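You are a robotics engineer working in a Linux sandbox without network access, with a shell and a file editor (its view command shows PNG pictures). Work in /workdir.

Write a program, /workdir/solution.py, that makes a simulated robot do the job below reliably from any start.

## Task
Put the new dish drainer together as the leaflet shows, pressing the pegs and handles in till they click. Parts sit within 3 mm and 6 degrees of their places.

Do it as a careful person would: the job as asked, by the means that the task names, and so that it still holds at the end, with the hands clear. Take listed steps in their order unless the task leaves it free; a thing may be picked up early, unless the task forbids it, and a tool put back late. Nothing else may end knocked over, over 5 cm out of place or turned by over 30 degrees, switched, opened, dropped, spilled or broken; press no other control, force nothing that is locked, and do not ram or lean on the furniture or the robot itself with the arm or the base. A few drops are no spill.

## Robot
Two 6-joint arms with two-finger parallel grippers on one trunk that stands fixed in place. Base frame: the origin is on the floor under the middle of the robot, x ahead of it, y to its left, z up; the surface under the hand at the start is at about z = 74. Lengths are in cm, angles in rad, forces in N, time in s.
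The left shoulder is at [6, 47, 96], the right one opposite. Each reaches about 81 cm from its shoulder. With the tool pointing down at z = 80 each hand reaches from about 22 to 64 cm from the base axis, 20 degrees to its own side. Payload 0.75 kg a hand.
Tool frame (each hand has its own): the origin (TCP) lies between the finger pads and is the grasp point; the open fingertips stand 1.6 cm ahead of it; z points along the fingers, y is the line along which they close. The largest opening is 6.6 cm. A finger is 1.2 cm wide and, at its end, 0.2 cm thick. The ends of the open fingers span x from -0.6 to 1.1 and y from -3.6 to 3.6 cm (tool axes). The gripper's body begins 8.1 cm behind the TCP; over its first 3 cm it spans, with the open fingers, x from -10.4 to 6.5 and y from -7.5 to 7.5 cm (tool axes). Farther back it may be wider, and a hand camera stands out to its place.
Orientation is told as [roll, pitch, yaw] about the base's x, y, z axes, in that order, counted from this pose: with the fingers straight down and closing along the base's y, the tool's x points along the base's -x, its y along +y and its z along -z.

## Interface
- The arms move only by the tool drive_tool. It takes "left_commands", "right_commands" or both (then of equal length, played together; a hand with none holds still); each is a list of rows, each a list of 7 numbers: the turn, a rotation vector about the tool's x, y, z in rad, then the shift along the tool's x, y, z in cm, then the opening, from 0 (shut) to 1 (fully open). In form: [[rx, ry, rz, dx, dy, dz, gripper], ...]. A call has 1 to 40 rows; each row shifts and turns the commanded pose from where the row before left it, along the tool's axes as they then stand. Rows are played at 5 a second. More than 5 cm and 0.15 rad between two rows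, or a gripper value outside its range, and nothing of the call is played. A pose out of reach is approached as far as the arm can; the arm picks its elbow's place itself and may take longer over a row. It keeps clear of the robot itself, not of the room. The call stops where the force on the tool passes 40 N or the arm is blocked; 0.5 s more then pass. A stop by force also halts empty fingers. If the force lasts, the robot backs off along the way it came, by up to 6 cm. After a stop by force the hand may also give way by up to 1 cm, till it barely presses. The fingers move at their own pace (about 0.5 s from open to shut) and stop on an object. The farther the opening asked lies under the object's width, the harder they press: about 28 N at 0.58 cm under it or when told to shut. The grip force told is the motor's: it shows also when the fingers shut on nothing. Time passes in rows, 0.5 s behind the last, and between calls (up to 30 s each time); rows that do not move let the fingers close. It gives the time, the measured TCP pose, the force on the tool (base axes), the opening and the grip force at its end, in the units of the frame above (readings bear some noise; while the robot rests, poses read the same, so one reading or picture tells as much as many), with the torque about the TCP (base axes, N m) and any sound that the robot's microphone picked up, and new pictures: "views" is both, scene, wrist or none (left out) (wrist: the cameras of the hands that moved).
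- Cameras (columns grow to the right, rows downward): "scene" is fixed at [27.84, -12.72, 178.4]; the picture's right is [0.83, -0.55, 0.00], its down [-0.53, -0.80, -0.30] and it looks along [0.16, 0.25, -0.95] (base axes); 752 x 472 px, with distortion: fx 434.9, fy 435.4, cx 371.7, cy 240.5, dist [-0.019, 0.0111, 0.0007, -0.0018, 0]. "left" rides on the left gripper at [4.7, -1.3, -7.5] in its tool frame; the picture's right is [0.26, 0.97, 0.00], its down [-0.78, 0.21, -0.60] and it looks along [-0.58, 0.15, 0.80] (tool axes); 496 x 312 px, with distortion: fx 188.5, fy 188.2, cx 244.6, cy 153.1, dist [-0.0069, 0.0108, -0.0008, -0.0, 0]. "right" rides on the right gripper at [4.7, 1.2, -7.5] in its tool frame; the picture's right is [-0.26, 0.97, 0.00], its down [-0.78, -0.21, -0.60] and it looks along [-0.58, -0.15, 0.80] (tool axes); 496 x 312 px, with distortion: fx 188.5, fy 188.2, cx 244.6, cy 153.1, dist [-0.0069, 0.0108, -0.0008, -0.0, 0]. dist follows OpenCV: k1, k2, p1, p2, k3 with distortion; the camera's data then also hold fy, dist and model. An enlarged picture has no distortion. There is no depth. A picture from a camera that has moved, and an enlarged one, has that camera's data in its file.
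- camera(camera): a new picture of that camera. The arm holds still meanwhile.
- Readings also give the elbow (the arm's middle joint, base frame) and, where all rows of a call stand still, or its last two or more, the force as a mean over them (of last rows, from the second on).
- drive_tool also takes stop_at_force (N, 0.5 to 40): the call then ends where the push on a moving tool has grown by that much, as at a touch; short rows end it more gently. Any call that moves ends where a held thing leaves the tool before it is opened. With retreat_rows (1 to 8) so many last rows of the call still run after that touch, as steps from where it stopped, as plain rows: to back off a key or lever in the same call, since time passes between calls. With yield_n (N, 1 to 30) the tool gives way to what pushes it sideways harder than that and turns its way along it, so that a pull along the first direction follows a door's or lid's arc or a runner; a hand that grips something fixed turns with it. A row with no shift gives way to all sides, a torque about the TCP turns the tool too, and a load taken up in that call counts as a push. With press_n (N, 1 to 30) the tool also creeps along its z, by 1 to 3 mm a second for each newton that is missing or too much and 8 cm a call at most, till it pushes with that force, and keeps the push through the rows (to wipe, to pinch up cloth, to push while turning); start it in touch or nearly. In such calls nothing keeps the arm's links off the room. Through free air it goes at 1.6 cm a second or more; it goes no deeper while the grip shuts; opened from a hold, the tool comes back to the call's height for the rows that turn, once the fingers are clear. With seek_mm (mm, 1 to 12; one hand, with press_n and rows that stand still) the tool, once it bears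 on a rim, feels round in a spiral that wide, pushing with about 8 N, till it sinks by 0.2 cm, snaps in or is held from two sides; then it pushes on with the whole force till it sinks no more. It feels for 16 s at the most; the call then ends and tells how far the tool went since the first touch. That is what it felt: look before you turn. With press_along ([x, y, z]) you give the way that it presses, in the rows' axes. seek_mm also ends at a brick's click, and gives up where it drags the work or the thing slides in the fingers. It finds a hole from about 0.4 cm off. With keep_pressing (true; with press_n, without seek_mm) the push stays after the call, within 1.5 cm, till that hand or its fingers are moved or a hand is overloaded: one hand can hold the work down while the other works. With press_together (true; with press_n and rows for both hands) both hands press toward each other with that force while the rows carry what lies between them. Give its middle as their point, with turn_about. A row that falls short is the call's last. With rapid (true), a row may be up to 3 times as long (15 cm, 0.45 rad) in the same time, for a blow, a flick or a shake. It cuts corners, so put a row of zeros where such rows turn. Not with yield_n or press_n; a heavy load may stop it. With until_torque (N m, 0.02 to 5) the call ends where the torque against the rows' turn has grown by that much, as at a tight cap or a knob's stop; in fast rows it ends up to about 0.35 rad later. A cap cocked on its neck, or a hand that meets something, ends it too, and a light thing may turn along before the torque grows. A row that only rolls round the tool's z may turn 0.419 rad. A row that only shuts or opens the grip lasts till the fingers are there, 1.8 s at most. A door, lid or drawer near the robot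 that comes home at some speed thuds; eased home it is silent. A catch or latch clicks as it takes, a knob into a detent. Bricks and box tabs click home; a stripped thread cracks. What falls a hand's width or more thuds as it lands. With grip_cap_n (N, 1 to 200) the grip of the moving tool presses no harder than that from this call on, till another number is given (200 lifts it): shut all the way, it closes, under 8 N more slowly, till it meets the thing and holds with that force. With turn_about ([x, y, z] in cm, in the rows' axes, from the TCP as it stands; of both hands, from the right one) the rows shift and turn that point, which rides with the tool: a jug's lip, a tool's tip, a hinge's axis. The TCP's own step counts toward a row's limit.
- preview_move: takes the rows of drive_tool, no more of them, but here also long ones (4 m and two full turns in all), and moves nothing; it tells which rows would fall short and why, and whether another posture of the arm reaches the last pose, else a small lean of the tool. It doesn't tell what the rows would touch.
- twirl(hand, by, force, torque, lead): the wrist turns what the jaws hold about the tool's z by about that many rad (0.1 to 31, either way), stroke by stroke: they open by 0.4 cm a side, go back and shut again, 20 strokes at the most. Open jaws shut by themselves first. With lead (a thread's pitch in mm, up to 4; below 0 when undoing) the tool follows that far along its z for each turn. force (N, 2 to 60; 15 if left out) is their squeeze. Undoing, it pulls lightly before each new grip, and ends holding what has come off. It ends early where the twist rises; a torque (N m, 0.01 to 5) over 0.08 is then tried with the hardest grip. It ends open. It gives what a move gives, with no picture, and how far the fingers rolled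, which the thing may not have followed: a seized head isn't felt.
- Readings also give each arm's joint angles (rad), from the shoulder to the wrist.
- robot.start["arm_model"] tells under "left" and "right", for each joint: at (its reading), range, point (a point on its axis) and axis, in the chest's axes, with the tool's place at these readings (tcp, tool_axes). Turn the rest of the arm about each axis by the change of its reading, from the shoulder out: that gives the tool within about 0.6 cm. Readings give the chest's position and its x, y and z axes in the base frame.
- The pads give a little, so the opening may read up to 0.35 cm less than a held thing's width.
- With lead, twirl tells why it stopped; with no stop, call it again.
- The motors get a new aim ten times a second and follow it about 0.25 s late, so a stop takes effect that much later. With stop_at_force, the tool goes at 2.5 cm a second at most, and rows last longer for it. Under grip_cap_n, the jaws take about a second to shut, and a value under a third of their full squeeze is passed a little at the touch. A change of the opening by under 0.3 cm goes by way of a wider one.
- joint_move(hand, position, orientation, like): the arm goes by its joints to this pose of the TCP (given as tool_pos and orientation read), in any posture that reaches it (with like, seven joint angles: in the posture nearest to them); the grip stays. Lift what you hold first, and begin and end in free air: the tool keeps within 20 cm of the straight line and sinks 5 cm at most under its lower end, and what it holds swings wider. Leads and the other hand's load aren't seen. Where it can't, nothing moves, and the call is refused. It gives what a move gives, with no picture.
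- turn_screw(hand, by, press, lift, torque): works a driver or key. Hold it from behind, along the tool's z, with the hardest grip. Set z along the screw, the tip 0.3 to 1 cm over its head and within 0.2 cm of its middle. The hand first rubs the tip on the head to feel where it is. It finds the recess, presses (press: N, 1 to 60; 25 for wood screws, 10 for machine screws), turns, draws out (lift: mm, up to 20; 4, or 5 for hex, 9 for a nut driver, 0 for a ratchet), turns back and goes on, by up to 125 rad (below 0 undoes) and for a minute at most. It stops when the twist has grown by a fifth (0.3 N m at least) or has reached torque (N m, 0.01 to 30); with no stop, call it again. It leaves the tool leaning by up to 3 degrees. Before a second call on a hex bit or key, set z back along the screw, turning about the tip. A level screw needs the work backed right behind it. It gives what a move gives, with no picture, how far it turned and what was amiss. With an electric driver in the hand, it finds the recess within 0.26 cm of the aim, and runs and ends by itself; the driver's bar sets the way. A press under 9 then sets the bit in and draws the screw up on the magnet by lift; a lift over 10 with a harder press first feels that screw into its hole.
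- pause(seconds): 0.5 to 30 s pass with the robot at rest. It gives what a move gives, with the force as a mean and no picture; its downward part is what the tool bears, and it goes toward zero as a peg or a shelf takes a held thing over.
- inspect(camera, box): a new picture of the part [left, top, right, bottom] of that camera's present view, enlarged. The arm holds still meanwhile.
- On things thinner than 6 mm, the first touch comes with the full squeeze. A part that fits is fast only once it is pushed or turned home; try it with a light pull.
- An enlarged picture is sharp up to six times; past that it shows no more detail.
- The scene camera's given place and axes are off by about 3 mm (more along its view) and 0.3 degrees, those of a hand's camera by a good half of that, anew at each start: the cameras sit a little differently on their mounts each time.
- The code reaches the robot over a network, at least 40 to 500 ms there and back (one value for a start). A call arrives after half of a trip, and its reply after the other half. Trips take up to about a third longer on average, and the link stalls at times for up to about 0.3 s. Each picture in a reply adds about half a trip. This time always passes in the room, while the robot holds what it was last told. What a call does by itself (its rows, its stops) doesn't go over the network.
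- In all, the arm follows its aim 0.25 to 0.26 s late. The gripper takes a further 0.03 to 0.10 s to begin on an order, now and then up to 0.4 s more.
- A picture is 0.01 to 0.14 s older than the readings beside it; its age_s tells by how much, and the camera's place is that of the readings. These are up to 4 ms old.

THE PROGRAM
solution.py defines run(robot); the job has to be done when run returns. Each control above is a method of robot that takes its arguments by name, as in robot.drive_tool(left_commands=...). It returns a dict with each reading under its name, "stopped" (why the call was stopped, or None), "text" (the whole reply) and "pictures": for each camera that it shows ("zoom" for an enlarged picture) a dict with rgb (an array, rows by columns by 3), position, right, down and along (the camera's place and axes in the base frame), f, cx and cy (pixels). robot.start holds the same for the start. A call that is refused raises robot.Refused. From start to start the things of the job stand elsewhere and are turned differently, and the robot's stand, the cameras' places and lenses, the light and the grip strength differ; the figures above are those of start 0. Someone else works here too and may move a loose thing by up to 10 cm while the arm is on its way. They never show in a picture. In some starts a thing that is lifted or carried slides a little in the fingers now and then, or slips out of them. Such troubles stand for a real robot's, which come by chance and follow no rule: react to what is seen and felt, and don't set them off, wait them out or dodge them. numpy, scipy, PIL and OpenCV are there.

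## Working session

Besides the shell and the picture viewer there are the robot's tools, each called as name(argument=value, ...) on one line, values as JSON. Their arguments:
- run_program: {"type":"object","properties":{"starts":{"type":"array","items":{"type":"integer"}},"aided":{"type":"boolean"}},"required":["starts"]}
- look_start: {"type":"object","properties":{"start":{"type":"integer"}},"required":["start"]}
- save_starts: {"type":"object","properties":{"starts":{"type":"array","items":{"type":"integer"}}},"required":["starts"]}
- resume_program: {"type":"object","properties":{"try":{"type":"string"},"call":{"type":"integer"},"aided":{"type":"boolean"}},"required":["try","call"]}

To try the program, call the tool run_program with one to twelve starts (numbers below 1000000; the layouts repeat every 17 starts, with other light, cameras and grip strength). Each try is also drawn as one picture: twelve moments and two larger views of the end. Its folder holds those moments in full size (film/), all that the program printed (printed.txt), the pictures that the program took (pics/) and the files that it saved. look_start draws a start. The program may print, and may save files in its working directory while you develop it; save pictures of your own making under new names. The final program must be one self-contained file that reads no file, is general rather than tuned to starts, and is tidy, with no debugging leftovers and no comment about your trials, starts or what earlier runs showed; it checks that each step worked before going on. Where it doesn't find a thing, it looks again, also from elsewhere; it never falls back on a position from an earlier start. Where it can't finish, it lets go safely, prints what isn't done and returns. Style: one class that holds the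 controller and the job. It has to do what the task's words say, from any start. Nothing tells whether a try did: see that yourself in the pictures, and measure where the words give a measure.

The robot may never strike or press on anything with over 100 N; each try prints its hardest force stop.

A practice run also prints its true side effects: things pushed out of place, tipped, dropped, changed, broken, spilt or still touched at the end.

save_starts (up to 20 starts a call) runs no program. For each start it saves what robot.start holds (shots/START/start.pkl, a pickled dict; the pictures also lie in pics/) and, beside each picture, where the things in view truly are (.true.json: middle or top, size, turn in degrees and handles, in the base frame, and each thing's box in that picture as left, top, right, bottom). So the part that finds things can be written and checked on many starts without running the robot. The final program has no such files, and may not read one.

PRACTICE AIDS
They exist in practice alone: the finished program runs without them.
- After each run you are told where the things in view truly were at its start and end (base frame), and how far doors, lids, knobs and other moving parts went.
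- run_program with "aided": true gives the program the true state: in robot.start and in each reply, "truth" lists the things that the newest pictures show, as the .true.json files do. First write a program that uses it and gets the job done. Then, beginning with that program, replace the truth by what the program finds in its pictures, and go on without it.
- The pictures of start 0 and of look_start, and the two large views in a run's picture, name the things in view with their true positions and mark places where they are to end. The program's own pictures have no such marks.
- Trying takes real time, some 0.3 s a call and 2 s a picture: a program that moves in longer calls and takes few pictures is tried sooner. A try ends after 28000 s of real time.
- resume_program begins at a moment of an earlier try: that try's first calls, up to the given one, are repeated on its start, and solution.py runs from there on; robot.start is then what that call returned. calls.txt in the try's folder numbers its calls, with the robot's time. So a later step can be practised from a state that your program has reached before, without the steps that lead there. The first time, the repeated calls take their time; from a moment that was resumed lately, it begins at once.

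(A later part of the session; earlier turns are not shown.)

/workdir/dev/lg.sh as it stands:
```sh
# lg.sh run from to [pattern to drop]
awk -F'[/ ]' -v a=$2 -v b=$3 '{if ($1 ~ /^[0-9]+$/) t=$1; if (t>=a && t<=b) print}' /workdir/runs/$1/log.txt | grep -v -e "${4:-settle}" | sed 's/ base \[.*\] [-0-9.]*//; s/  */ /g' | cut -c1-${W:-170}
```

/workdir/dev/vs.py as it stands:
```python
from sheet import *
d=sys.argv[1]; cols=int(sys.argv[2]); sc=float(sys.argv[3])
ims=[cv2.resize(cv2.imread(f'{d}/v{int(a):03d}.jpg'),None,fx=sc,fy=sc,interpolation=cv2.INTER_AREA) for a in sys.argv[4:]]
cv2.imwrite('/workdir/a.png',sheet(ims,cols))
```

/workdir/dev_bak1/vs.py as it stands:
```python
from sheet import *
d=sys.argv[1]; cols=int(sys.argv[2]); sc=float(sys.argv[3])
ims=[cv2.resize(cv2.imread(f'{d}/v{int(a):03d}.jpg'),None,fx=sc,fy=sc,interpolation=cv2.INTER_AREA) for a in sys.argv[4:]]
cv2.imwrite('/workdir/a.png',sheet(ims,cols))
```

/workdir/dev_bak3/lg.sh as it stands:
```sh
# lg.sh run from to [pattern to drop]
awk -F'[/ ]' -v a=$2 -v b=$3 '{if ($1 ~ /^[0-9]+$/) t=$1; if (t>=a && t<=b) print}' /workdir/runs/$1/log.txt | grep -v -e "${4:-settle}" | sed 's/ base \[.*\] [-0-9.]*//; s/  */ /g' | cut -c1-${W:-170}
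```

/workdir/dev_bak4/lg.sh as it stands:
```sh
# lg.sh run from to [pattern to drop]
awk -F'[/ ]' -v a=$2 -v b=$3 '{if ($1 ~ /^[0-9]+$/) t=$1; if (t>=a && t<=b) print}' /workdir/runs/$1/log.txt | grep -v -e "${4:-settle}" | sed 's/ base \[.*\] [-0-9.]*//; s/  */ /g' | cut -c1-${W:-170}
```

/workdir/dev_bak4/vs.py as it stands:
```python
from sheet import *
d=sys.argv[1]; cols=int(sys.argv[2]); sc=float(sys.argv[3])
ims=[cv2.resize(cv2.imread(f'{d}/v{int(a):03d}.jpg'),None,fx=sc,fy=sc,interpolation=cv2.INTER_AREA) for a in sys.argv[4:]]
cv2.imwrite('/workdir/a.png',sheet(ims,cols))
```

```bash
cd /workdir; W=190 sh dev/lg.sh 029_start52 215 390 | grep -v survey | head -90; echo; W=190 sh dev/lg.sh 029_start42 860 925
```

```text
219/90 over 0 [-0.14 0.11 1.63 | 0.0 0.2 0.3] TRUE d [0.44 0.12] z 1.4 yaw -1 tilt 1 
221/91 down [0.21 -0.11 1.28 | -0.2 -0.4 -0.2] TRUE d [ 0.73 -0.11] z 1.1 yaw -1 tilt 2 
223/92 touch [0. 0.] [-0.08 -0.11 1.11 | 0.2 0.1 -0.1] TRUE d [ 0.63 -0.14] z 1.0 yaw -1 tilt 3 
225/93 touch [0. 0.] [-0.27 -0.18 0.92 | -0.1 0.2 -0.2] TRUE d [ 0.54 -0.17] z 0.8 yaw -1 tilt 5 
227/94 touch [0. 0.] [-0.27 -0.17 0.77 | 0.2 0.3 -0.3] TRUE d [ 0.63 -0.14] z 0.7 yaw -1 tilt 7 
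231/96 push 4 [-0.02 -0.17 0.72 | -0.2 -0.0 -0.0] TRUE d [ 0.95 -0.14] z 0.7 yaw 0 tilt 8 
233/97 push 6 [-0.10 -0.06 0.70 | 0.0 0.2 0.1] TRUE d [ 0.92 -0.04] z 0.7 yaw 0 tilt 8 
235/98 push 8 [-0.07 -0.08 0.70 | -0.1 0.1 0.1] TRUE d [ 0.92 -0.04] z 0.7 yaw 0 tilt 8 
236/100 held 0.64 [0.03 0.24 -0.07 | -1.4 0.2 0.9] 0.80 [-0.55 0.20 -0.28 | -1.3 -4.8 1.2] 
236/100 hand base 0.68 [-0.08 0.36 0.20 | -0.2 -0.1 -0.8] #22
236/100 seated [0.97 -0.09 0.94 | 0.1 -6.2 0.3] TRUE d [ 1.04 -0.11] z 0.8 yaw 0 tilt 8 
240/103 held 0.64 [0.00 0.27 -0.06 | -1.6 0.1 1.2] 0.81 [-1.11 0.21 -0.20 | -1.3 -9.5 1.9] 
240/103 hand base 0.71 [-0.10 0.36 0.20 | -0.1 -0.1 -0.8] #23
247/105 over 1 [-0.11 0.07 1.64 | 0.1 -0.1 0.1] TRUE d [ 0.28 -0.04] z 1.4 yaw -1 tilt 3 
249/106 down [-0.05 -0.04 0.72 | -0.0 -0.0 0.0] TRUE d [ 0.11 -0.06] z 0.4 yaw 0 tilt 2 
251/107 touch [-0.12 0. ] [-0.11 0.02 0.51 | 0.1 -0.0 -0.1] TRUE d [0.08 0.04] z 0.3 yaw 0 tilt 2 
255/109 push 4 [-0.11 0.06 0.28 | 0.3 0.0 -0.5] TRUE d [-0.02 0.01] z 0.1 yaw 0 tilt 0 
257/110 push 6 [-0.10 0.00 0.27 | -0.1 0.1 -0.4] TRUE d [-0.02 0.01] z 0.1 yaw 0 tilt 0 
259/111 push 8 [-0.09 0.01 0.26 | 0.1 -0.0 -0.4] TRUE d [-0.02 0.01] z 0.1 yaw 0 tilt 0 
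260/113 held 0.63 [-0.01 0.27 -0.06 | -1.6 0.1 1.2] 0.75 [-1.74 0.19 -0.09 | -1.0 -15.2 2.4] 
260/113 hand base 0.66 [-0.56 0.12 0.17 | -0.0 -0.7 -0.5] #24
260/113 seated [0.16 -0.10 0.29 | -0.1 -6.4 0.3] TRUE d [-0.02 0.01] z 0.1 yaw 0 tilt 0 
265/116 held 0.59 [-0.02 0.29 -0.06 | -1.7 0.1 1.4] 0.69 [-1.77 0.26 -0.24 | -1.6 -16.7 2.6] 
265/116 hand base 0.68 [-0.50 0.16 0.19 | -0.1 -0.6 -0.5] #25
273/119 over 2 [-0.14 -0.04 1.72 | -0.1 -0.1 0.0] TRUE d [0.3 0.01] z 1.3 yaw 0 tilt 7 
275/120 down [-0.10 -0.01 1.07 | 0.0 -0.2 0.0] TRUE d [0.3 0.01] z 0.7 yaw 0 tilt 7 
277/121 touch [-0.24 0. ] [-0.24 -0.03 1.01 | -0.1 -0.1 -0.1] TRUE d [0.3 0.01] z 0.6 yaw 0 tilt 7 
279/122 touch [-0.24 0.22] [-0.21 0.03 1.02 | -0.2 -0.2 -0.1] TRUE d [0.27 0.1 ] z 0.6 yaw 0 tilt 7 
281/123 touch [-0.24 -0.22] [-0.17 -0.07 0.98 | 0.2 -0.2 -0.1] TRUE d [ 0.33 -0.09] z 0.6 yaw 0 tilt 6 
283/124 touch [-0.04 -0.13] [-0.23 -0.14 0.82 | 0.1 0.1 -0.2] TRUE d [ 0.43 -0.05] z 0.5 yaw 0 tilt 5 
285/125 touch [-0.04 -0.13] [-0.13 -0.28 0.64 | 0.0 0.1 -0.5] TRUE d [ 0.16 -0.1 ] z 0.3 yaw 1 tilt 4 
289/127 push 4 [-0.22 -0.13 0.33 | 0.3 -0.0 -0.9] TRUE d [ 0.03 -0.04] z 0.1 yaw 1 tilt 0 
292/128 push 6 [-0.13 -0.31 0.29 | 0.1 0.0 -1.0] TRUE d [ 0.03 -0.04] z 0.1 yaw 0 tilt 1 
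294/129 push 8 [-0.14 -0.28 0.30 | 0.1 0.0 -1.0] TRUE d [ 0.03 -0.04] z 0.1 yaw 0 tilt 1 
295/131 held 0.47 [0.03 -0.06 0.00 | 0.5 0.1 0.1] 0.60 [-2.22 0.26 -0.57 | -1.6 -19.0 3.1] 
295/131 hand base 0.65 [-1.20 -0.01 0.15 | -0.1 -0.8 0.1] #26
295/131 seated [-0.40 -0.14 0.63 | 0.2 -2.7 -0.7] TRUE d [ 0.03 -0.04] z 0.1 yaw 0 tilt 1 
300/132 touch [-0.01 0.11] [-0.10 -0.51 0.60 | -0.2 0.1 -1.3] TRUE d [-0.1 -0.16] z 0.1 yaw 1 tilt 3 
303/133 touch [-0.2 0.27] [-0.02 -0.05 0.61 | -0.1 -0.3 -1.3] TRUE d [-0.08 0.07] z 0.1 yaw 1 tilt 1 
306/134 touch [-0.46 0.19] [-0.19 0.08 0.60 | -0.1 -0.5 -1.2] TRUE d [0.09 0.09] z 0.1 yaw 0 tilt 1 
310/137 held 0.51 [-0.01 0.21 -0.04 | -1.4 0.1 0.5] 0.70 [-3.18 0.10 -0.59 | -0.8 -26.8 3.2] 
310/137 hand base 0.70 [-1.83 -0.18 0.17 | -0.3 -0.9 0.5] #27
321/141 over 3 [-1.68 0.25 1.43 | -0.1 0.1 -0.1] TRUE d [-1.08 0.09] z 0.8 yaw 0 tilt 8 
323/142 down [-1.23 0.23 1.53 | -0.2 -0.2 0.1] TRUE d [-0.67 0.13] z 0.9 yaw 0 tilt 8 
327/143 touch [-0.24 0. ] [-1.35 0.50 1.38 | 0.2 -0.1 -0.2] TRUE d [-0.79 0.19] z 0.7 yaw 0 tilt 8 
330/144 touch [-0.24 0. ] [-1.37 0.42 1.36 | 0.0 0.1 -0.0] TRUE d [-0.79 0.19] z 0.7 yaw 0 tilt 8 
334/145 touch [-0.24 0.22] [-1.28 0.39 1.36 | 0.1 0.1 -0.1] TRUE d [-0.7 0.22] z 0.7 yaw 0 tilt 8 
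338/146 touch [-0.24 -0.22] [-1.30 0.35 1.35 | 0.2 0.2 -0.0] TRUE d [-0.67 0.13] z 0.7 yaw 0 tilt 8 
342/147 touch [-0.04 -0.13] [-1.26 0.33 1.34 | 0.1 -0.2 0.1] TRUE d [-0.67 0.13] z 0.7 yaw 0 tilt 8 
345/148 touch [-0.01 0.11] [-1.29 0.37 1.35 | 0.0 0.0 -0.0] TRUE d [-0.7 0.22] z 0.7 yaw 1 tilt 8 
349/149 touch [-0.2 0.27] [-1.29 0.40 1.34 | 0.1 0.1 -0.1] TRUE d [-0.7 0.22] z 0.7 yaw 1 tilt 8 
353/150 touch [-0.46 0.19] [-1.24 0.34 1.34 | 0.0 -0.2 0.1] TRUE d [-0.67 0.13] z 0.7 yaw 1 tilt 8 
356/152 TROUBLE the tall does not go in 
365/157 view #28
 TEXT heard: thud / stopped in row 27 (left hand): the held thing left the tool; the commanded pose is now the measured one
382/158 TROUBLE the left arm was stopped: stopped in row 27 (left hand): the held thing left the tool; the commanded pose is now the measured one 
389/162 view #29
389/162 TROUBLE the tall has slipped out of the fingers 
389/165 view #30
389/165 PLAN 14.28 5620 tall0 low5 low4 low3 cup7 cup6 handle9 (left [-10.55 -8.88] 0 [47.27 1.04] -42.93) handle8 peg10 peg11 peg12 peg13 
389/165 FIT (tall -11.80 4.20 1.57) left 1.17 0.51 

860/356 down [0.22 -0.08 1.14 | -0.0 -0.4 -0.1] TRUE d [ 0.36 -0.15] z 1.3 yaw 0 tilt 1 
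862/357 touch [0. 0.] [-0.19 -0.01 0.90 | -0.0 0.3 0.1] TRUE d [ 0. -0.09] z 1.1 yaw 0 tilt 1 
864/358 touch [0. 0.] [-0.08 -0.01 0.74 | -0.1 0.2 0.1] TRUE d [ 0. -0.09] z 1.0 yaw 1 tilt 1 
866/359 touch [0. 0.] [-0.11 -0.04 0.66 | 0.1 0.2 0.0] TRUE d [ 0. -0.09] z 0.9 yaw 0 tilt 1 
868/360 push 6 [-0.20 -0.04 0.44 | 0.1 0.3 0.0] TRUE d [ 0. -0.09] z 0.7 yaw 0 tilt 1 
870/361 push 9 [-0.17 -0.04 0.23 | -0.1 0.4 -0.0] TRUE d [ 0. -0.09] z 0.4 yaw 0 tilt 1 
 TEXT heard: snap
872/362 push 12 [-0.38 -0.01 -0.14 | -0.1 0.8 0.3] TRUE d [-0.14 -0.09] z 0.1 yaw 1 tilt 2 
874/363 eased [-0.09 -0.01 -0.14 | -0.0 0.5 0.2] TRUE d [ 0.07 -0.01] z 0.1 yaw 0 tilt 1 
876/364 eased [0.02 -0.02 -0.14 | -0.1 0.1 0.2] TRUE d [ 0.14 -0.08] z 0.1 yaw 0 tilt 1 
876/364 RESULT peg 0 
881/367 hand base 0.55 [-0.57 0.23 -0.07 | -0.1 0.1 -3.4] #89
881/367 CHECK peg 0.48 [-0.04 0.02 -0.00 | 0.4 1.2 0.0] 0.50 TRUE d [ 0.14 -0.08] z 0.1 yaw 0 tilt 1 #90
881/367 FIT (peg -3.60 -7.20 0) right 0.37 0.20 
886/369 hand peg_tray 0.69 [-0.58 -0.01 0.19 | -0.5 -0.3 -4.2] #91
889/371 hand peg_tray 0.66 [-0.54 0.12 0.19 | -1.0 -0.1 -4.2] #92
889/371 part 0.78 [-0.08 0.00 0.00 | 0.0 0.4 -0.0] 
903/377 grip 1.18 27.50 
910/380 held 0.55 [0.09 -0.01 -0.03 | 0.2 0.7 -0.0] 0.59 [0.10 0.01 0.09 | -0.2 1.9 0.0] 
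910/380 hand base 0.66 [-0.52 0.14 -0.03 | -0.5 -0.1 -3.6] #93
 TEXT stopped in row 10 (right hand): the held thing left the tool; the commanded pose is now the measured one
914/381 TROUBLE the right arm was stopped: stopped in row 10 (right hand): the held thing left the tool; the commanded pose is now the measured one 
923/384 survey base 0.64 [45.45 4.14] -16.74 
923/384 survey hoop_tray 0.66 [50.29 41.41] -0.20 
923/384 survey peg_tray 0.52 [ 64.5 -28.15] -36.55 
923/384 view #94
923/384 TROUBLE the peg has slipped out of the fingers 
923/385 survey base 0.64 [45.45 4.14] -16.74 
923/385 survey hoop_tray 0.66 [50.29 41.41] -0.19 
923/385 survey peg_tray 0.49 [ 64.51 -28.15] -36.56 
923/385 view #95
923/385 PLAN 1.63 10718 peg10 peg11 
923/385 FIT (peg -10.80 -7.20 0) right 0.38 0.36 
```

View /workdir/runs/029_start42/film.png

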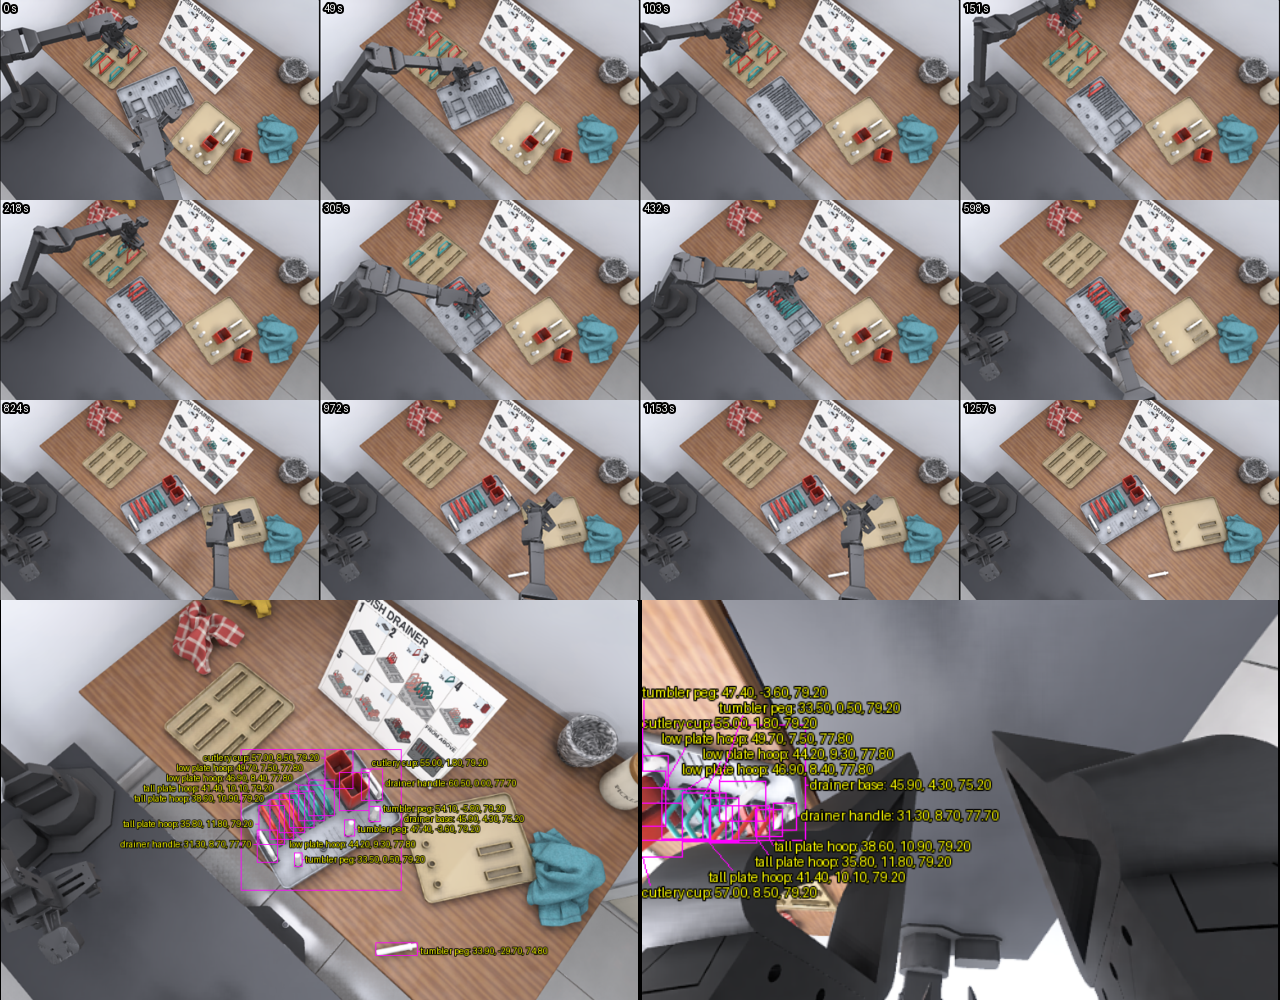

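```bash
cd /workdir; cat dev/b_model.py | cut -c1-220; python dev/vs.py runs/029_start42 2 0.5 93 94
```

```text
# ---------------------------------------------------------------- shapes

# An edge is sought in one of these picture channels.
LIGHT, RED, TEAL, GLOW, PALE, WARM = range(6)
# Shades of faces, darkest first; only their order counts.
WALL, TOP, FLOOR, BRIM = 1, 2, 3, 4


def ring(hx, hy, radius, spacing):
    """Points and outward normals round a rounded rectangle of these half sizes."""
    points, normals = [], []
    for k in range(4):
        along, out = (hx, hy) if k % 2 else (hy, hx)
        n = np.array([math.cos(k * math.pi / 2), math.sin(k * math.pi / 2)])
        t = np.array([-n[1], n[0]])
        half = along - radius
        if half > 0.05:
            count = max(2, round(2 * half / spacing))
            for s in (np.arange(count) + 0.5) / count * 2 - 1:
                points.append(out * n + s * half * t)
                normals.append(n)
        if radius > 0.05:
            count = max(4, round(radius * math.pi / 2 / spacing))
            for a in (np.arange(count) + 0.5) / count * math.pi / 2:
                m = math.cos(a) * n + math.sin(a) * t
                points.append((out - radius) * n + half * t + radius * m)
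                normals.append(m)
    pad = np.zeros((len(points), 1))
    return np.hstack([points, pad]), np.hstack([normals, pad])


def swept(size, profile, at=(0, 0), outline=None, crease=LIGHT, spacing=0.4):
    """Edge samples of a cross-section swept round a rounded rectangle.

    profile: corners (inset, height, shade of the face that follows), from the outside inward.
    The first and the last one only give the direction of the faces beside them.
    A row of the result: point, tangent, two face normals, the two ways off the edge along these
    faces, their shades, convex or not, channel of the outline (-1: by shade), channel of the crease.
    """
    rows = []
    for before, (inset, z, shade), after in zip(profile, profile[1:], profile[2:]):
        points, n = ring(size[0] - inset, size[1] - inset, max(size[2] - inset, 0), spacing)
        a = unit(np.array([inset - before[0], z - before[1]]))
        b = unit(np.array([after[0] - inset, after[1] - z]))
        tags = [before[2], shade, a[0] * b[1] < a[1] * b[0], -1 if outline is None else outline, crease]
        rows.append(np.hstack([points + [at[0], at[1], z], np.cross(UP, n),
                               a[1] * n + a[0] * UP, b[1] * n + b[0] * UP,
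                               a[0] * n - a[1] * UP, b[1] * UP - b[0] * n, np.tile(tags, (len(n), 1))]))
    return np.vstack(rows)


def rod(path, radius, channel, spacing=0.25):
    """Samples along a round rod: centre, tangent, radius, channel of its outline."""
    path = np.asarray(path, float)
    run = np.r_[0, np.cumsum(np.linalg.norm(np.diff(path, axis=0), axis=1))]
    marks = np.concatenate([np.linspace(a, b, max(1, round((b - a) / spacing)), endpoint=False) for a, b in zip(run, run[1:])] + [run[-1:]])
    centres = np.column_stack([np.interp(marks, run, path[:, k]) for k in range(3)])
    radii = np.interp(marks, run[[0, -1]], np.broadcast_to(radius, 2))
    return np.column_stack([centres, unit(np.gradient(centres, axis=0)), radii, np.full(len(marks), channel)])


def block(hx, hy, radius, low, high):
    """Corners of a convex upright block."""
    rim = ring(hx, hy, max(radius, 0.06), 50)[0]
    return np.vstack([rim + low * UP, rim + high * UP])


def walls(size, thick, high, at=(0, 0)):
    """The four walls round a rectangle as boxes (low corner, high corner)."""
    hx, hy = size[:2]
    spans = [(-hx, -hy, thick - hx, hy), (hx - thick, -hy, hx, hy), (-hx, -hy, hx, thick - hy), (-hx, hy - thick, hx, hy)]
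    return [[x0 + at[0], y0 + at[1], 0, x1 + at[0], y1 + at[1], high] for x0, y0, x1, y1 in spans]


def shape(edges, rods=(), blocks=(), boxes=()):
    """edges and rods show in pictures, blocks and boxes hide what lies behind them, balls are kept clear of."""
    edges, rods = np.vstack(edges), np.vstack([np.zeros((0, 8)), *rods])
    high = edges[edges[:, 2] > 5, :3][::3]
    balls = np.vstack([rods[::2, [0, 1, 2, 6]], np.column_stack([high, np.zeros(len(high))])])
    return SimpleNamespace(edges=edges, rods=rods, blocks=list(blocks), boxes=np.reshape(boxes, (-1, 6)), balls=balls)


def dish_shape(size, high, sockets):
    """A shallow dish with a rim, and with bevelled sockets (place, half sizes) on its floor."""
    rim = [(0, 0, TOP), (0, high, BRIM), (RIM, high, TOP), (RIM, FLOOR_Z, FLOOR)]
    profile = [(-1, FLOOR_Z, FLOOR), (0, FLOOR_Z, WALL), (0, MOUTH_Z, TOP), (0.21, MOUTH_Z, TOP),
               (0.38, MOUTH_Z - 0.17, WALL), (0.38, FLOOR_Z, FLOOR), (0.5, FLOOR_Z, FLOOR)]
    edges, boxes = [swept(size, rim, outline=LIGHT)], walls(size, RIM, high)
    for at, half in sockets:
        edges.append(swept(half, profile, at, spacing=0.2 if half[2] else 0.4))
        if not half[2]:
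            boxes += walls(half, 0.38, MOUTH_Z - 0.17, at)
    return shape(edges, boxes=boxes)


def arch(spread, shoulder, height, radius, bend, channel):
    """The bent rod of a hoop or a handle. It runs along x and stands on a bar, under whose middle the origin lies."""
    start, corner = np.array([spread, 0, BAR_Z]), np.array([shoulder, 0, height - radius])
    a, b = corner + bend * unit(start - corner), corner - [bend, 0, 0]
    half = [start] + [(1 - s) ** 2 * a + 2 * s * (1 - s) * corner + s * s * b for s in np.linspace(0, 1, 19)]
    return rod(half + [p * [-1, 1, 1] for p in half[::-1]], radius, channel)


def hoop_shape(height, bend, channel):
    bar = swept((5.2, 0.6, 0), [(0.4, 0, TOP), (0, 0, TOP), (0, BAR_Z, TOP), (0.4, BAR_Z, TOP)], outline=channel, spacing=0.25)
    return shape([bar], [arch(4.58, 2.8, height, 0.35, bend, channel)], [block(5.2, 0.6, 0, 0, BAR_Z)])


def handle_shape():
    """The hand sees a handle end-on, so the ends of its bar are sampled most densely."""
    profile = [(0.4, 0, WALL), (0, 0, WALL), (0, BAR_Z, TOP), (0.4, BAR_Z, TOP)]
    bar = np.vstack([swept((4.0, 0.63, 0), profile[k:k + 3], outline=channel, spacing=0.08) for k, channel in enumerate((WARM, LIGHT))])
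    bar = bar[(np.abs(bar[:, 0]) > 3.1) | (np.arange(len(bar)) % 2 == 0)]
    return shape([bar], [arch(3.3, 3.3, 6.38, 0.49, 1.42, PALE)], [block(4.0, 0.63, 0, 0, BAR_Z)])


def peg_shape():
    collar = swept((0.88,) * 3, [(0.4, 1.25, TOP), (0, 1.25, TOP), (0, 1.74, TOP), (0.2, 2.0, TOP)], outline=PALE, spacing=0.12)
    cap = swept((0.6,) * 3, [(0, 5, TOP), (0, 9.1, TOP), (0.08, 9.27, TOP), (0.25, 9.35, TOP), (0.55, 9.35, TOP)], outline=PALE, spacing=0.15)
    return shape([collar, cap], [rod([(0, 0, 2.2), (0, 0, 8.9)], (0.68, 0.6), PALE)],
                 [block(0.88, 0.88, 0.88, 1.25, 1.74), block(0.5, 0.5, 0.5, 0, 1.25)])


def cup_shape():
    profile = [(0.4, 0, WALL), (0.15, 0, WALL), (0, 0.15, WALL), (0, 9.47, TOP), (0.25, 9.47, WALL), (0.25, 5, WALL)]
    corners = [rod([(x, y, 0.3), (x, y, 9.3)], 0.6, RED) for x in (-2, 2) for y in (-2, 2)]
    return shape([swept((2.6, 2.6, 0.6), profile, outline=RED, crease=GLOW, spacing=0.25)], corners, [block(2.6, 2.6, 0.6, 0.1, 9.5)])


def fingers_shape():
    """The outline of the wide open fingers near their tips as the hand's camera sees it, in the tool's axes."""
    lines = [((1.32, 4.73, -1.0), (0.79, 3.59, 1.65), (1, 0.3, 0.5), 14), ((0.79, 3.3, 1.65), (-0.15, 3.3, 1.65), (0, 0, 1), 6),
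             ((-0.15, 3.3, 1.65), (-1.83, 3.75, -3.0), (-1, 0, 0.3), 20)]
    rows = []
    for *vectors, count in lines:
        for a, b, out in np.array([vectors, vectors]) * [[[1, 1, 1]], [[1, -1, 1]]]:
            rows += [np.r_[a + s * (b - a), unit(b - a), -UP, -UP, out, out, 1, 0, 0, -1, GLOW] for s in np.linspace(0.1, 0.9, count)]
    return shape([np.array(rows)])


TABLE_Z, FLOOR_Z, MOUTH_Z, BAR_Z, RIM = 74.0, 0.4, 1.6, 1.42, 0.27
QUARTER = math.pi / 2

# Where the parts go, in the leaflet's order: kind, place on the base (x toward the cups) and turn.
SEATS = ([("tall", -11.8 + 2.9 * k, 4.2, QUARTER) for k in range(3)] + [("low", -11.8 + 2.9 * k, 4.2, QUARTER) for k in range(3, 6)]
         + [("cup", 9.5, y, 0) for y in (0.2, 7.2)] + [("handle", x, 0, QUARTER) for x in (-15.2, 15.2)]
         + [("peg", x, -7.2, 0) for x in (-10.8, -3.6, 3.6, 10.8)])
SOCKET = dict(tall=(1.0, 5.6, 0), low=(1.0, 5.6, 0), cup=(3.01, 3.01, 0), handle=(1.0, 4.4, 0), peg=(0.95, 0.95, 0.95))

# Where the packing trays hold them.
HOLDERS = dict(hoop_tray=[("tall" if (x > 0) == (y != 0) else "low", x, y) for x in (-7, 7) for y in (-7, 0, 7)],
               peg_tray=[("handle", 6, y) for y in (-2, -8)] + [("peg", -10.5, y) for y in (-7.5, -2.5, 2.5, 7.5)])
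HOLDER = dict(tall=(5.68, 1.06, 0), low=(5.68, 1.06, 0), handle=(4.47, 1.06, 0), peg=(0.94, 0.94, 0.94))

SHAPES = dict(base=dish_shape((17, 11.5, 1.65), 2.22, [((x, y), SOCKET[kind]) for kind, x, y, _ in SEATS]),
              tall=hoop_shape(9.28, 1.05, RED), low=hoop_shape(6.5, 1.0, TEAL), handle=handle_shape(), peg=peg_shape(), cup=cup_shape(), fingers=fingers_shape(),
              **{tray: dish_shape((14.5, 11.5, 1.8), 1.3, [((x, y), HOLDER[kind]) for kind, x, y in held]) for tray, held in HOLDERS.items()})
```

View /workdir/a.png

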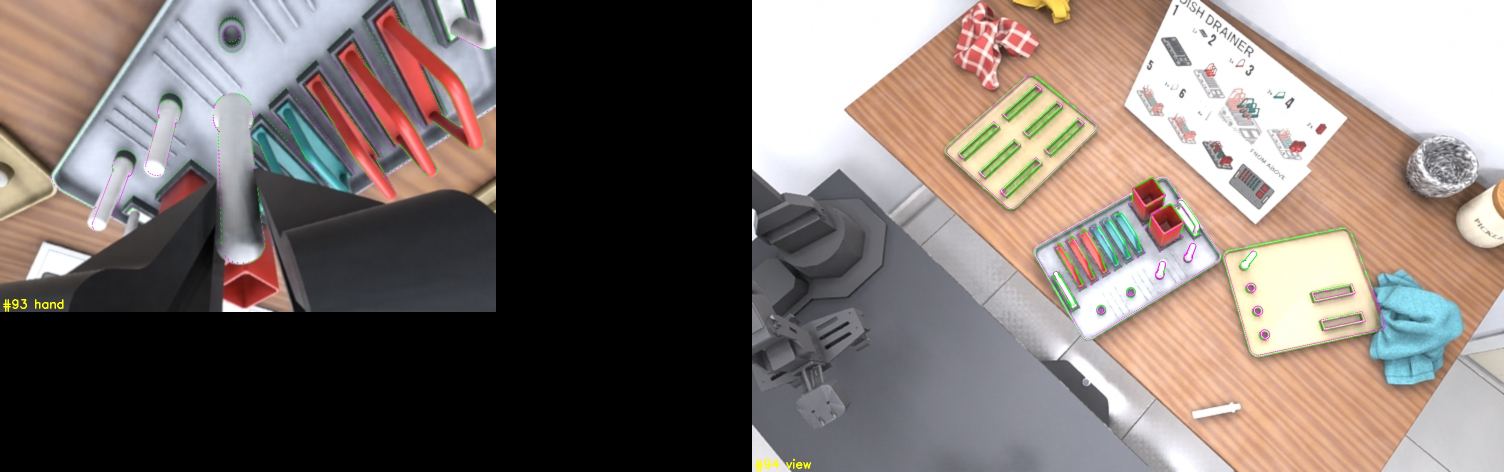

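```bash
cd /workdir; grep -n "survey peg_tray" runs/029_start42/log.txt | head; W=190 sh dev/lg.sh 029_start42 886 914 xxx; grep -n "peg_tray" runs/029_start42/log.txt | sed -n 1,30p | cut -c1-120; cat dev/e_zplan.py | sed -n 1,60p
```

```text
5:12/5 survey peg_tray 0.66 [ 50.16 -21.67] -0.11 
20:82/23 survey peg_tray 0.74 [ 57.54 -24.86] -16.10 
272:674/280 survey peg_tray 0.63 [ 64.56 -28.08] -36.14 
384:923/384 survey peg_tray 0.52 [ 64.5  -28.15] -36.55 
389:923/385 survey peg_tray 0.49 [ 64.51 -28.15] -36.56 
399:956/392 survey peg_tray 0.49 [ 64.51 -28.15] -36.56 
409:983/399 survey peg_tray 0.49 [ 64.51 -28.15] -36.55 
422:1020/410 survey peg_tray 0.49 [ 64.51 -28.15] -36.56 
457:1099/441 survey peg_tray 0.45 [ 64.51 -28.17] -36.43 
472:1139/454 survey peg_tray 0.45 [ 64.51 -28.17] -36.43 
886/369 hand peg_tray 0.69 [-0.58 -0.01 0.19 | -0.5 -0.3 -4.2] #91
889/371 hand peg_tray 0.66 [-0.54 0.12 0.19 | -1.0 -0.1 -4.2] #92
889/371 part 0.78 [-0.08 0.00 0.00 | 0.0 0.4 -0.0] 
892/372 settle [-0.08 0.06 -0.33] 
894/373 settle [-0.04 -0.18 -0.46] 
896/374 settle [-0.07 -0.08 0.01] 
899/375 settle [-0.03 0.22 0.41] 
901/376 settle [0.04 0.04 0.06] 
903/377 grip 1.18 27.50 
910/380 held 0.55 [0.09 -0.01 -0.03 | 0.2 0.7 -0.0] 0.59 [0.10 0.01 0.09 | -0.2 1.9 0.0] 
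910/380 hand base 0.66 [-0.52 0.14 -0.03 | -0.5 -0.1 -3.6] #93
 TEXT stopped in row 10 (right hand): the held thing left the tool; the commanded pose is now the measured one
914/381 TROUBLE the right arm was stopped: stopped in row 10 (right hand): the held thing left the tool; the commanded pose is now the measured one 
5:12/5 survey peg_tray 0.66 [ 50.16 -21.67] -0.11 
20:82/23 survey peg_tray 0.74 [ 57.54 -24.86] -16.10 
230:554/234 hand peg_tray 0.73 [-0.31 -0.03 0.05 | -1.1 0.2 -3.7] #60
231:557/236 hand peg_tray 0.69 [-0.31 -0.02 0.07 | -1.0 0.5 -3.4] #61
272:674/280 survey peg_tray 0.63 [ 64.56 -28.08] -36.14 
276:691/282 hand peg_tray 0.67 [-0.20 -0.07 0.23 | -0.2 -0.9 -3.3] #71
277:694/284 hand peg_tray 0.64 [-0.21 -0.03 0.25 | 0.1 -1.0 -3.3] #72
313:766/315 hand peg_tray 0.62 [-0.31 -0.07 0.12 | -0.5 -1.1 -2.7] #79
314:769/317 hand peg_tray 0.61 [-0.29 -0.09 0.22 | -0.2 -1.0 -2.8] #80
340:824/341 hand peg_tray 0.55 [-0.27 -0.02 0.22 | -0.5 -0.8 -2.9] #85
341:827/343 hand peg_tray 0.55 [-0.24 -0.03 0.25 | -0.4 -0.8 -3.1] #86
369:886/369 hand peg_tray 0.69 [-0.58 -0.01 0.19 | -0.5 -0.3 -4.2] #91
370:889/371 hand peg_tray 0.66 [-0.54 0.12 0.19 | -1.0 -0.1 -4.2] #92
384:923/384 survey peg_tray 0.52 [ 64.5  -28.15] -36.55 
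389:923/385 survey peg_tray 0.49 [ 64.51 -28.15] -36.56 
393:944/387 hand peg_tray 0.53 [-0.80 -0.10 0.22 | 0.6 -0.4 -3.7] #96
394:947/389 hand peg_tray 0.53 [-0.75 0.01 0.22 | 0.3 -0.5 -3.9] #97
399:956/392 survey peg_tray 0.49 [ 64.51 -28.15] -36.56 
403:972/394 hand peg_tray 0.48 [-0.30 0.09 0.01 | -0.0 -1.1 -3.5] #99
404:974/396 hand peg_tray 0.49 [-0.29 0.04 0.12 | 0.1 -0.9 -3.3] #100
409:983/399 survey peg_tray 0.49 [ 64.51 -28.15] -36.55 
413:999/401 hand peg_tray 0.56 [-0.07 -0.25 0.08 | 0.2 1.3 -2.7] #102
414:1001/403 hand peg_tray 0.55 [-0.17 -0.11 0.03 | -0.1 1.0 -2.6] #103
422:1020/410 survey peg_tray 0.49 [ 64.51 -28.15] -36.56 
426:1036/412 hand peg_tray 0.74 [-0.26 -0.03 -0.16 | 0.0 -0.0 -3.5] #105
427:1038/414 hand peg_tray 0.68 [-0.28 -0.03 -0.15 | -0.0 -0.0 -3.6] #106
451:1088/436 hand peg_tray 0.55 [-0.19 0.05 -0.03 | 0.1 0.7 -2.4] #111
452:1090/438 hand peg_tray 0.53 [-0.23 0.02 -0.02 | 0.2 0.7 -2.4] #112
457:1099/441 survey peg_tray 0.45 [ 64.51 -28.17] -36.43 
461:1113/443 hand peg_tray 0.56 [-0.14 -0.08 0.06 | -0.4 1.1 -2.6] #114


# ---------------------------------------------------------------- grasps

# Per kind: height of the grip on the part, its width there, the opening to come with and the one to let go with.
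GRIP = dict(tall=(8.95, 0.7, 2.8, 1.3), low=(6.15, 0.7, 2.8, 1.2), handle=(6.0, 0.9, 3.0, 1.6), peg=(7.2, 1.2, 3.4, 2.4), cup=(7.4, 5.2, 6.6, 6.1))
# Parts travel this far above their seats.
CARRY = 10.9


def grasps(kind):
    """Tool poses in the part's frame by style and turn, and a cost for each style. The tool leans with its camera's side down."""
    count = dict(peg=12, cup=4).get(kind, 2)
    styles = grid([0, 0.2, 0.36, 0.5, 0.64][kind == "handle":], [0, -0.12, 0.12] if kind in ("tall", "low") else [0])
    poses = [[flat(0, 0, GRIP[kind][0], 2 * math.pi * k / count) @ pose((0 if kind == "peg" else -2.4 * lean, 0, 0), (roll, 0, 0))
              @ pose(turn=(0, -lean, 0)) @ TOOL_DOWN @ pose((-0.25, 0, -0.7)) for k in range(count)] for lean, roll in styles]
    return np.array(poses), 0.5 * styles[:, 0] + 12 * styles[:, 0] ** 4 + np.abs(styles[:, 1])


GRASPS = {kind: grasps(kind) for kind in GRIP}

# The base is moved by a grip across its rim and the wall of an empty socket: place, turn and width of such grips.
RIM_GRIPS = [(x, -8.875, 0, 5.25) for x in (-10.8, -3.6, 3.6, 10.8)] + [(x, 0, QUARTER, 2.8) for x in (-15.6, 15.6)] + [(9.5, 10.665, 0, 1.67)]
# For each way to hold the base: the tool's pose in the base's frame, the width and the lean.
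HOLDS = [(flat(x, y, 0.75, turn + flip) @ pose((0, 0, 0.6 * lean), (0, -lean, 0)) @ TOOL_DOWN @ pose((-0.25, 0, -1.6)), width, lean)
         for x, y, turn, width in RIM_GRIPS for flip in (0, math.pi) for lean in (0, 0.35)]


def seat_pose(seat):
    _, x, y, turn = seat
    return flat(x, y, FLOOR_Z, turn)


def balls_of(things):
    """Balls (centre, radius) that cover the upper parts of these things (kind, pose)."""
    return np.vstack([np.zeros((0, 4))] + [np.column_stack([carry(T, SHAPES[kind].balls[:, :3]), SHAPES[kind].balls[:, 3]]) for kind, T in things])


def crowding(tools, opening, balls):
    """For each of the tool's poses, a cost for the hand's coming near the balls."""
    gaps = np.reshape([clearance(T, opening, balls) for T in tools.reshape(-1, 4, 4)], tools.shape[:-2])
    return (np.maximum(1.2 - gaps, 0) / 0.9) ** 2 + 20 * (gaps < 0)


# ---------------------------------------------------------------- where the base should stand

SHIFT_STEP, TURN_STEP, TURNS = 1.25, math.pi / 24, 48
NEVER = 1e4


def over_table(poses, points):
    """Where points of a level frame lie (pose, point, x and y) at each of its poses."""
    return np.tensordot(poses[:, :2, [0, 1, 3]], np.column_stack([points[:, :2], np.ones(len(points))]), (2, 1)).transpose(0, 2, 1)


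def at_cells(image, points):
    """A map's values under the points."""
    i = np.clip((points[..., 0] - MAP_X[0]) / CELL + 0.5, 0, len(MAP_X) - 1).astype(int)
    j = np.clip((points[..., 1] - MAP_Y[0]) / CELL + 0.5, 0, len(MAP_Y) - 1).astype(int)
    return image[i, j]
```

```bash
cd /workdir; python dev/st2.py 'runs/029*' | cut -c1-330; for d in runs/029_start* runs/028_start*; do echo -n "$(basename $d) "; for t in hoop_tray peg_tray; do grep "survey $t" $d/log.txt | tr -d '[]' | awk '$4>0.4{if(!n++){x=$5;y=$6;a=$7} dx=$5-x;dy=$6-y; da=$7-a; s=s sprintf(" %.1f",sqrt(dx*dx+dy*dy))} END{printf "%s |", s}'; done; echo; done | cut -c1-200; grep PLAN runs/029_start42/log.txt | head -3 | cut -c1-330
```

```text
tall 36 over rms [0.07 0.06] z 1.71 0.09 down rms [0.09 0.09] max [0.21 0.18]
   points [1, 1, 1, 2, 1, 1, 4, 8, 9, 1, 1, 1, 1, 2, 1, 1, 1, 2, 1, 1, 1, 1, 1, 1, 1, 1, 2, 1, 3, 16, 1, 1, 1, 1, 1, 32]
   attempts [2, 3, 4, 7] maxtilt [1, 1, 1, 2, 1, 1, 1, 8, 8, 1, 2, 0, 1, 2, 1, 0, 1, 3, 0, 0, 0, 1, 1, 1, 1, 1, 2, 1, 2, 8, 0, 1, 2, 0, 1, 8]
   end tilt [0, 0, 0, 0, 0, 0, 0, 0, 0, 0, 0, 0, 0, 0, 0, 0, 0, 0, 0, 0, 0, 0, 0, 0, 0, 0, 0, 0, 0, None, 0, 0, 0, 0, 0, 0]
low 34 over rms [0.07 0.07] z 1.72 0.13 down rms [0.13 0.1 ] max [0.37 0.23]
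   points [1, 1, 4, 1, 1, 1, 1, 1, 1, 1, 2, 2, 1, 1, 2, 1, 1, 8, 1, 1, 1, 1, 1, 3, 1, 1, 51, 1, 1, 2, 2, 1, 1, 1]
   attempts [4, 2, 3, 9] maxtilt [1, 1, 7, 1, 0, 0, 1, 1, 1, 0, 1, 2, 1, 0, 1, 2, 1, 9, 1, 1, 2, 1, 2, 7, 1, 1, 8, 0, 3, 2, 2, 2, 1, 1]
   end tilt [0, 0, 0, 0, 0, 0, 0, 0, 0, 0, 0, 0, 0, 0, 0, 0, 0, 0, 0, 0, 0, 0, 0, 0, 0, 0, None, 0, 0, 0, 0, 0, 0, 0]
cup 22 over rms [0.06 0.07] z 1.73 0.12 down rms [0.1  0.14] max [0.22 0.29]
   points [7, 5, 1, 1, 3, 1, 1, 1, 1, 1, 1, 1, 1, 1, 1, 1, 1, 3, 1, 1, 3, 1]
   attempts [] maxtilt [1, 1, 2, 0, 1, 1, 1, 0, 1, 1, 1, 1, 1, 1, 1, 0, 0, 1, 1, 1, 1, 1]
   end tilt [0, 0, 0, 0, 0, 0, 0, 0, 0, 0, 0, 0, 0, 0, 0, 0, 0, 0, 0, 0, 0, 0]
handle 21 over rms [0.08 0.07] z 1.74 0.16 down rms [0.13 0.11] max [0.25 0.4 ]
   points [7, 1, 1, 1, 7, 2, 1, 1, 1, 2, 14, 2, 1, 1, 1, 1, 1, 1, 1, 1, 1]
   attempts [7, 7, 2, 2, 14, 2] maxtilt [12, 1, 2, 1, 70, 8, 1, 2, 2, 121, 88, 4, 2, 2, 2, 2, 1, 1, 2, 5, 2]
   end tilt [0, 0, 0, 0, 0, 2, 0, 0, 0, None, 0, 0, 0, 0, 0, 0, 0, 0, 0, 0, 0]
   F [6, 6, 6, 6, 6, 12, 6, 6, 6, 12, 8, 6, 6, 9, 9, 6, 6, 6, 6, 12, 6]
peg 31 over rms [0.08 0.05] z 1.68 0.12 down rms [0.14 0.12] max [0.35 0.38]
   points [2, 1, 1, 1, 1, 1, 1, 1, 1, 1, 1, 1, 1, 1, 1, 1, 1, 1, 1, 1, 1, 1, 1, 1, 1, 1, 1, 1, 1, 1, 1]
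   attempts [] maxtilt [3, 2, 3, 2, 1, 1, 3, 3, 2, 2, 2, 2, 2, 2, 3, 3, 4, 2, 1, 3, 2, 4, 5, 2, 3, 4, 4, 1, 3, 1, 1]
   end tilt [3, 1, 1, 1, 1, 1, 1, 1, 2, 1, 1, 0, 2, 1, 2, 0, 1, 1, 1, 2, 1, 2, 2, 1, 1, 1, 1, 1, 1, 0, 1]
   F [9, 9, 9, 9, 12, 12, 9, 9, 9, 12, 9, 9, 9, 9, 9, 9, 12, 9, 9, 12, 9, 9, 9, 9, 9, 12, 9, 9, 9, 9, 9]
029_start38  0.0 0.0 0.2 0.2 0.1 | 0.0 0.0 0.0 0.0 4.1 |
029_start40  0.0 0.0 0.0 0.1 | 0.0 0.0 0.0 0.4 |
029_start41  0.0 0.0 0.1 0.1 0.1 0.1 0.1 0.1 0.1 0.1 0.1 | 0.0 0.0 0.0 1.2 1.2 2.0 2.0 2.0 2.0 2.0 2.0 |
029_start42  0.0 0.5 0.4 0.4 0.4 0.4 0.4 0.4 0.4 0.4 0.4 0.4 0.4 | 0.0 8.0 15.8 15.7 15.7 15.7 15.7 15.7 15.8 15.8 15.8 15.8 15.8 |
029_start43  0.0 0.0 0.5 0.5 0.5 | 0.0 0.4 0.4 0.4 0.4 |
029_start44  0.0 0.0 0.1 0.1 0.1 0.1 0.1 | 0.0 0.0 0.1 0.9 1.1 1.5 1.5 |
029_start46  0.0 0.6 1.3 | 0.0 0.9 1.0 |
029_start48  0.0 0.0 0.1 | 0.0 0.5 1.5 |
029_start51  0.0 0.0 0.2 | 0.0 0.0 0.0 0.0 0.0 0.0 0.2 |
029_start52  0.0 0.4 0.3 0.3 0.3 0.3 0.3 | 0.0 2.6 2.6 2.6 2.6 2.6 2.6 |
029_start53  0.0 0.0 0.0 0.1 | 0.0 0.0 0.0 0.6 |
029_start56  0.0 0.0 0.1 0.1 0.1 0.1 | 0.0 0.0 0.0 0.0 0.0 0.6 |
028_start37  0.0 1.0 0.8 | 0.0 0.0 0.0 |
028_start50  0.0 0.0 0.1 | 0.0 0.0 6.3 |
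12/7 PLAN 12.78 5746 (left [ 3.35 -8.88] 0 [38.08  8.79] -98.32) tall0 tall1 tall2 low5 low4 low3 cup7 cup6 handle9 (left [-10.55  -8.88] 0 [44.33  5.04] -8.32) handle8 peg13 peg12 peg11 peg10 
82/25 PLAN 8.55 7450 tall0 tall1 tall2 low5 low4 low3 cup7 cup6 handle9 (left [-10.55  -8.88] 0 [45.55  3.66] -17.28) handle8 peg13 peg12 peg11 peg10 
674/280 PLAN 5.35 10672 handle8 peg13 peg12 peg11 peg10 
```

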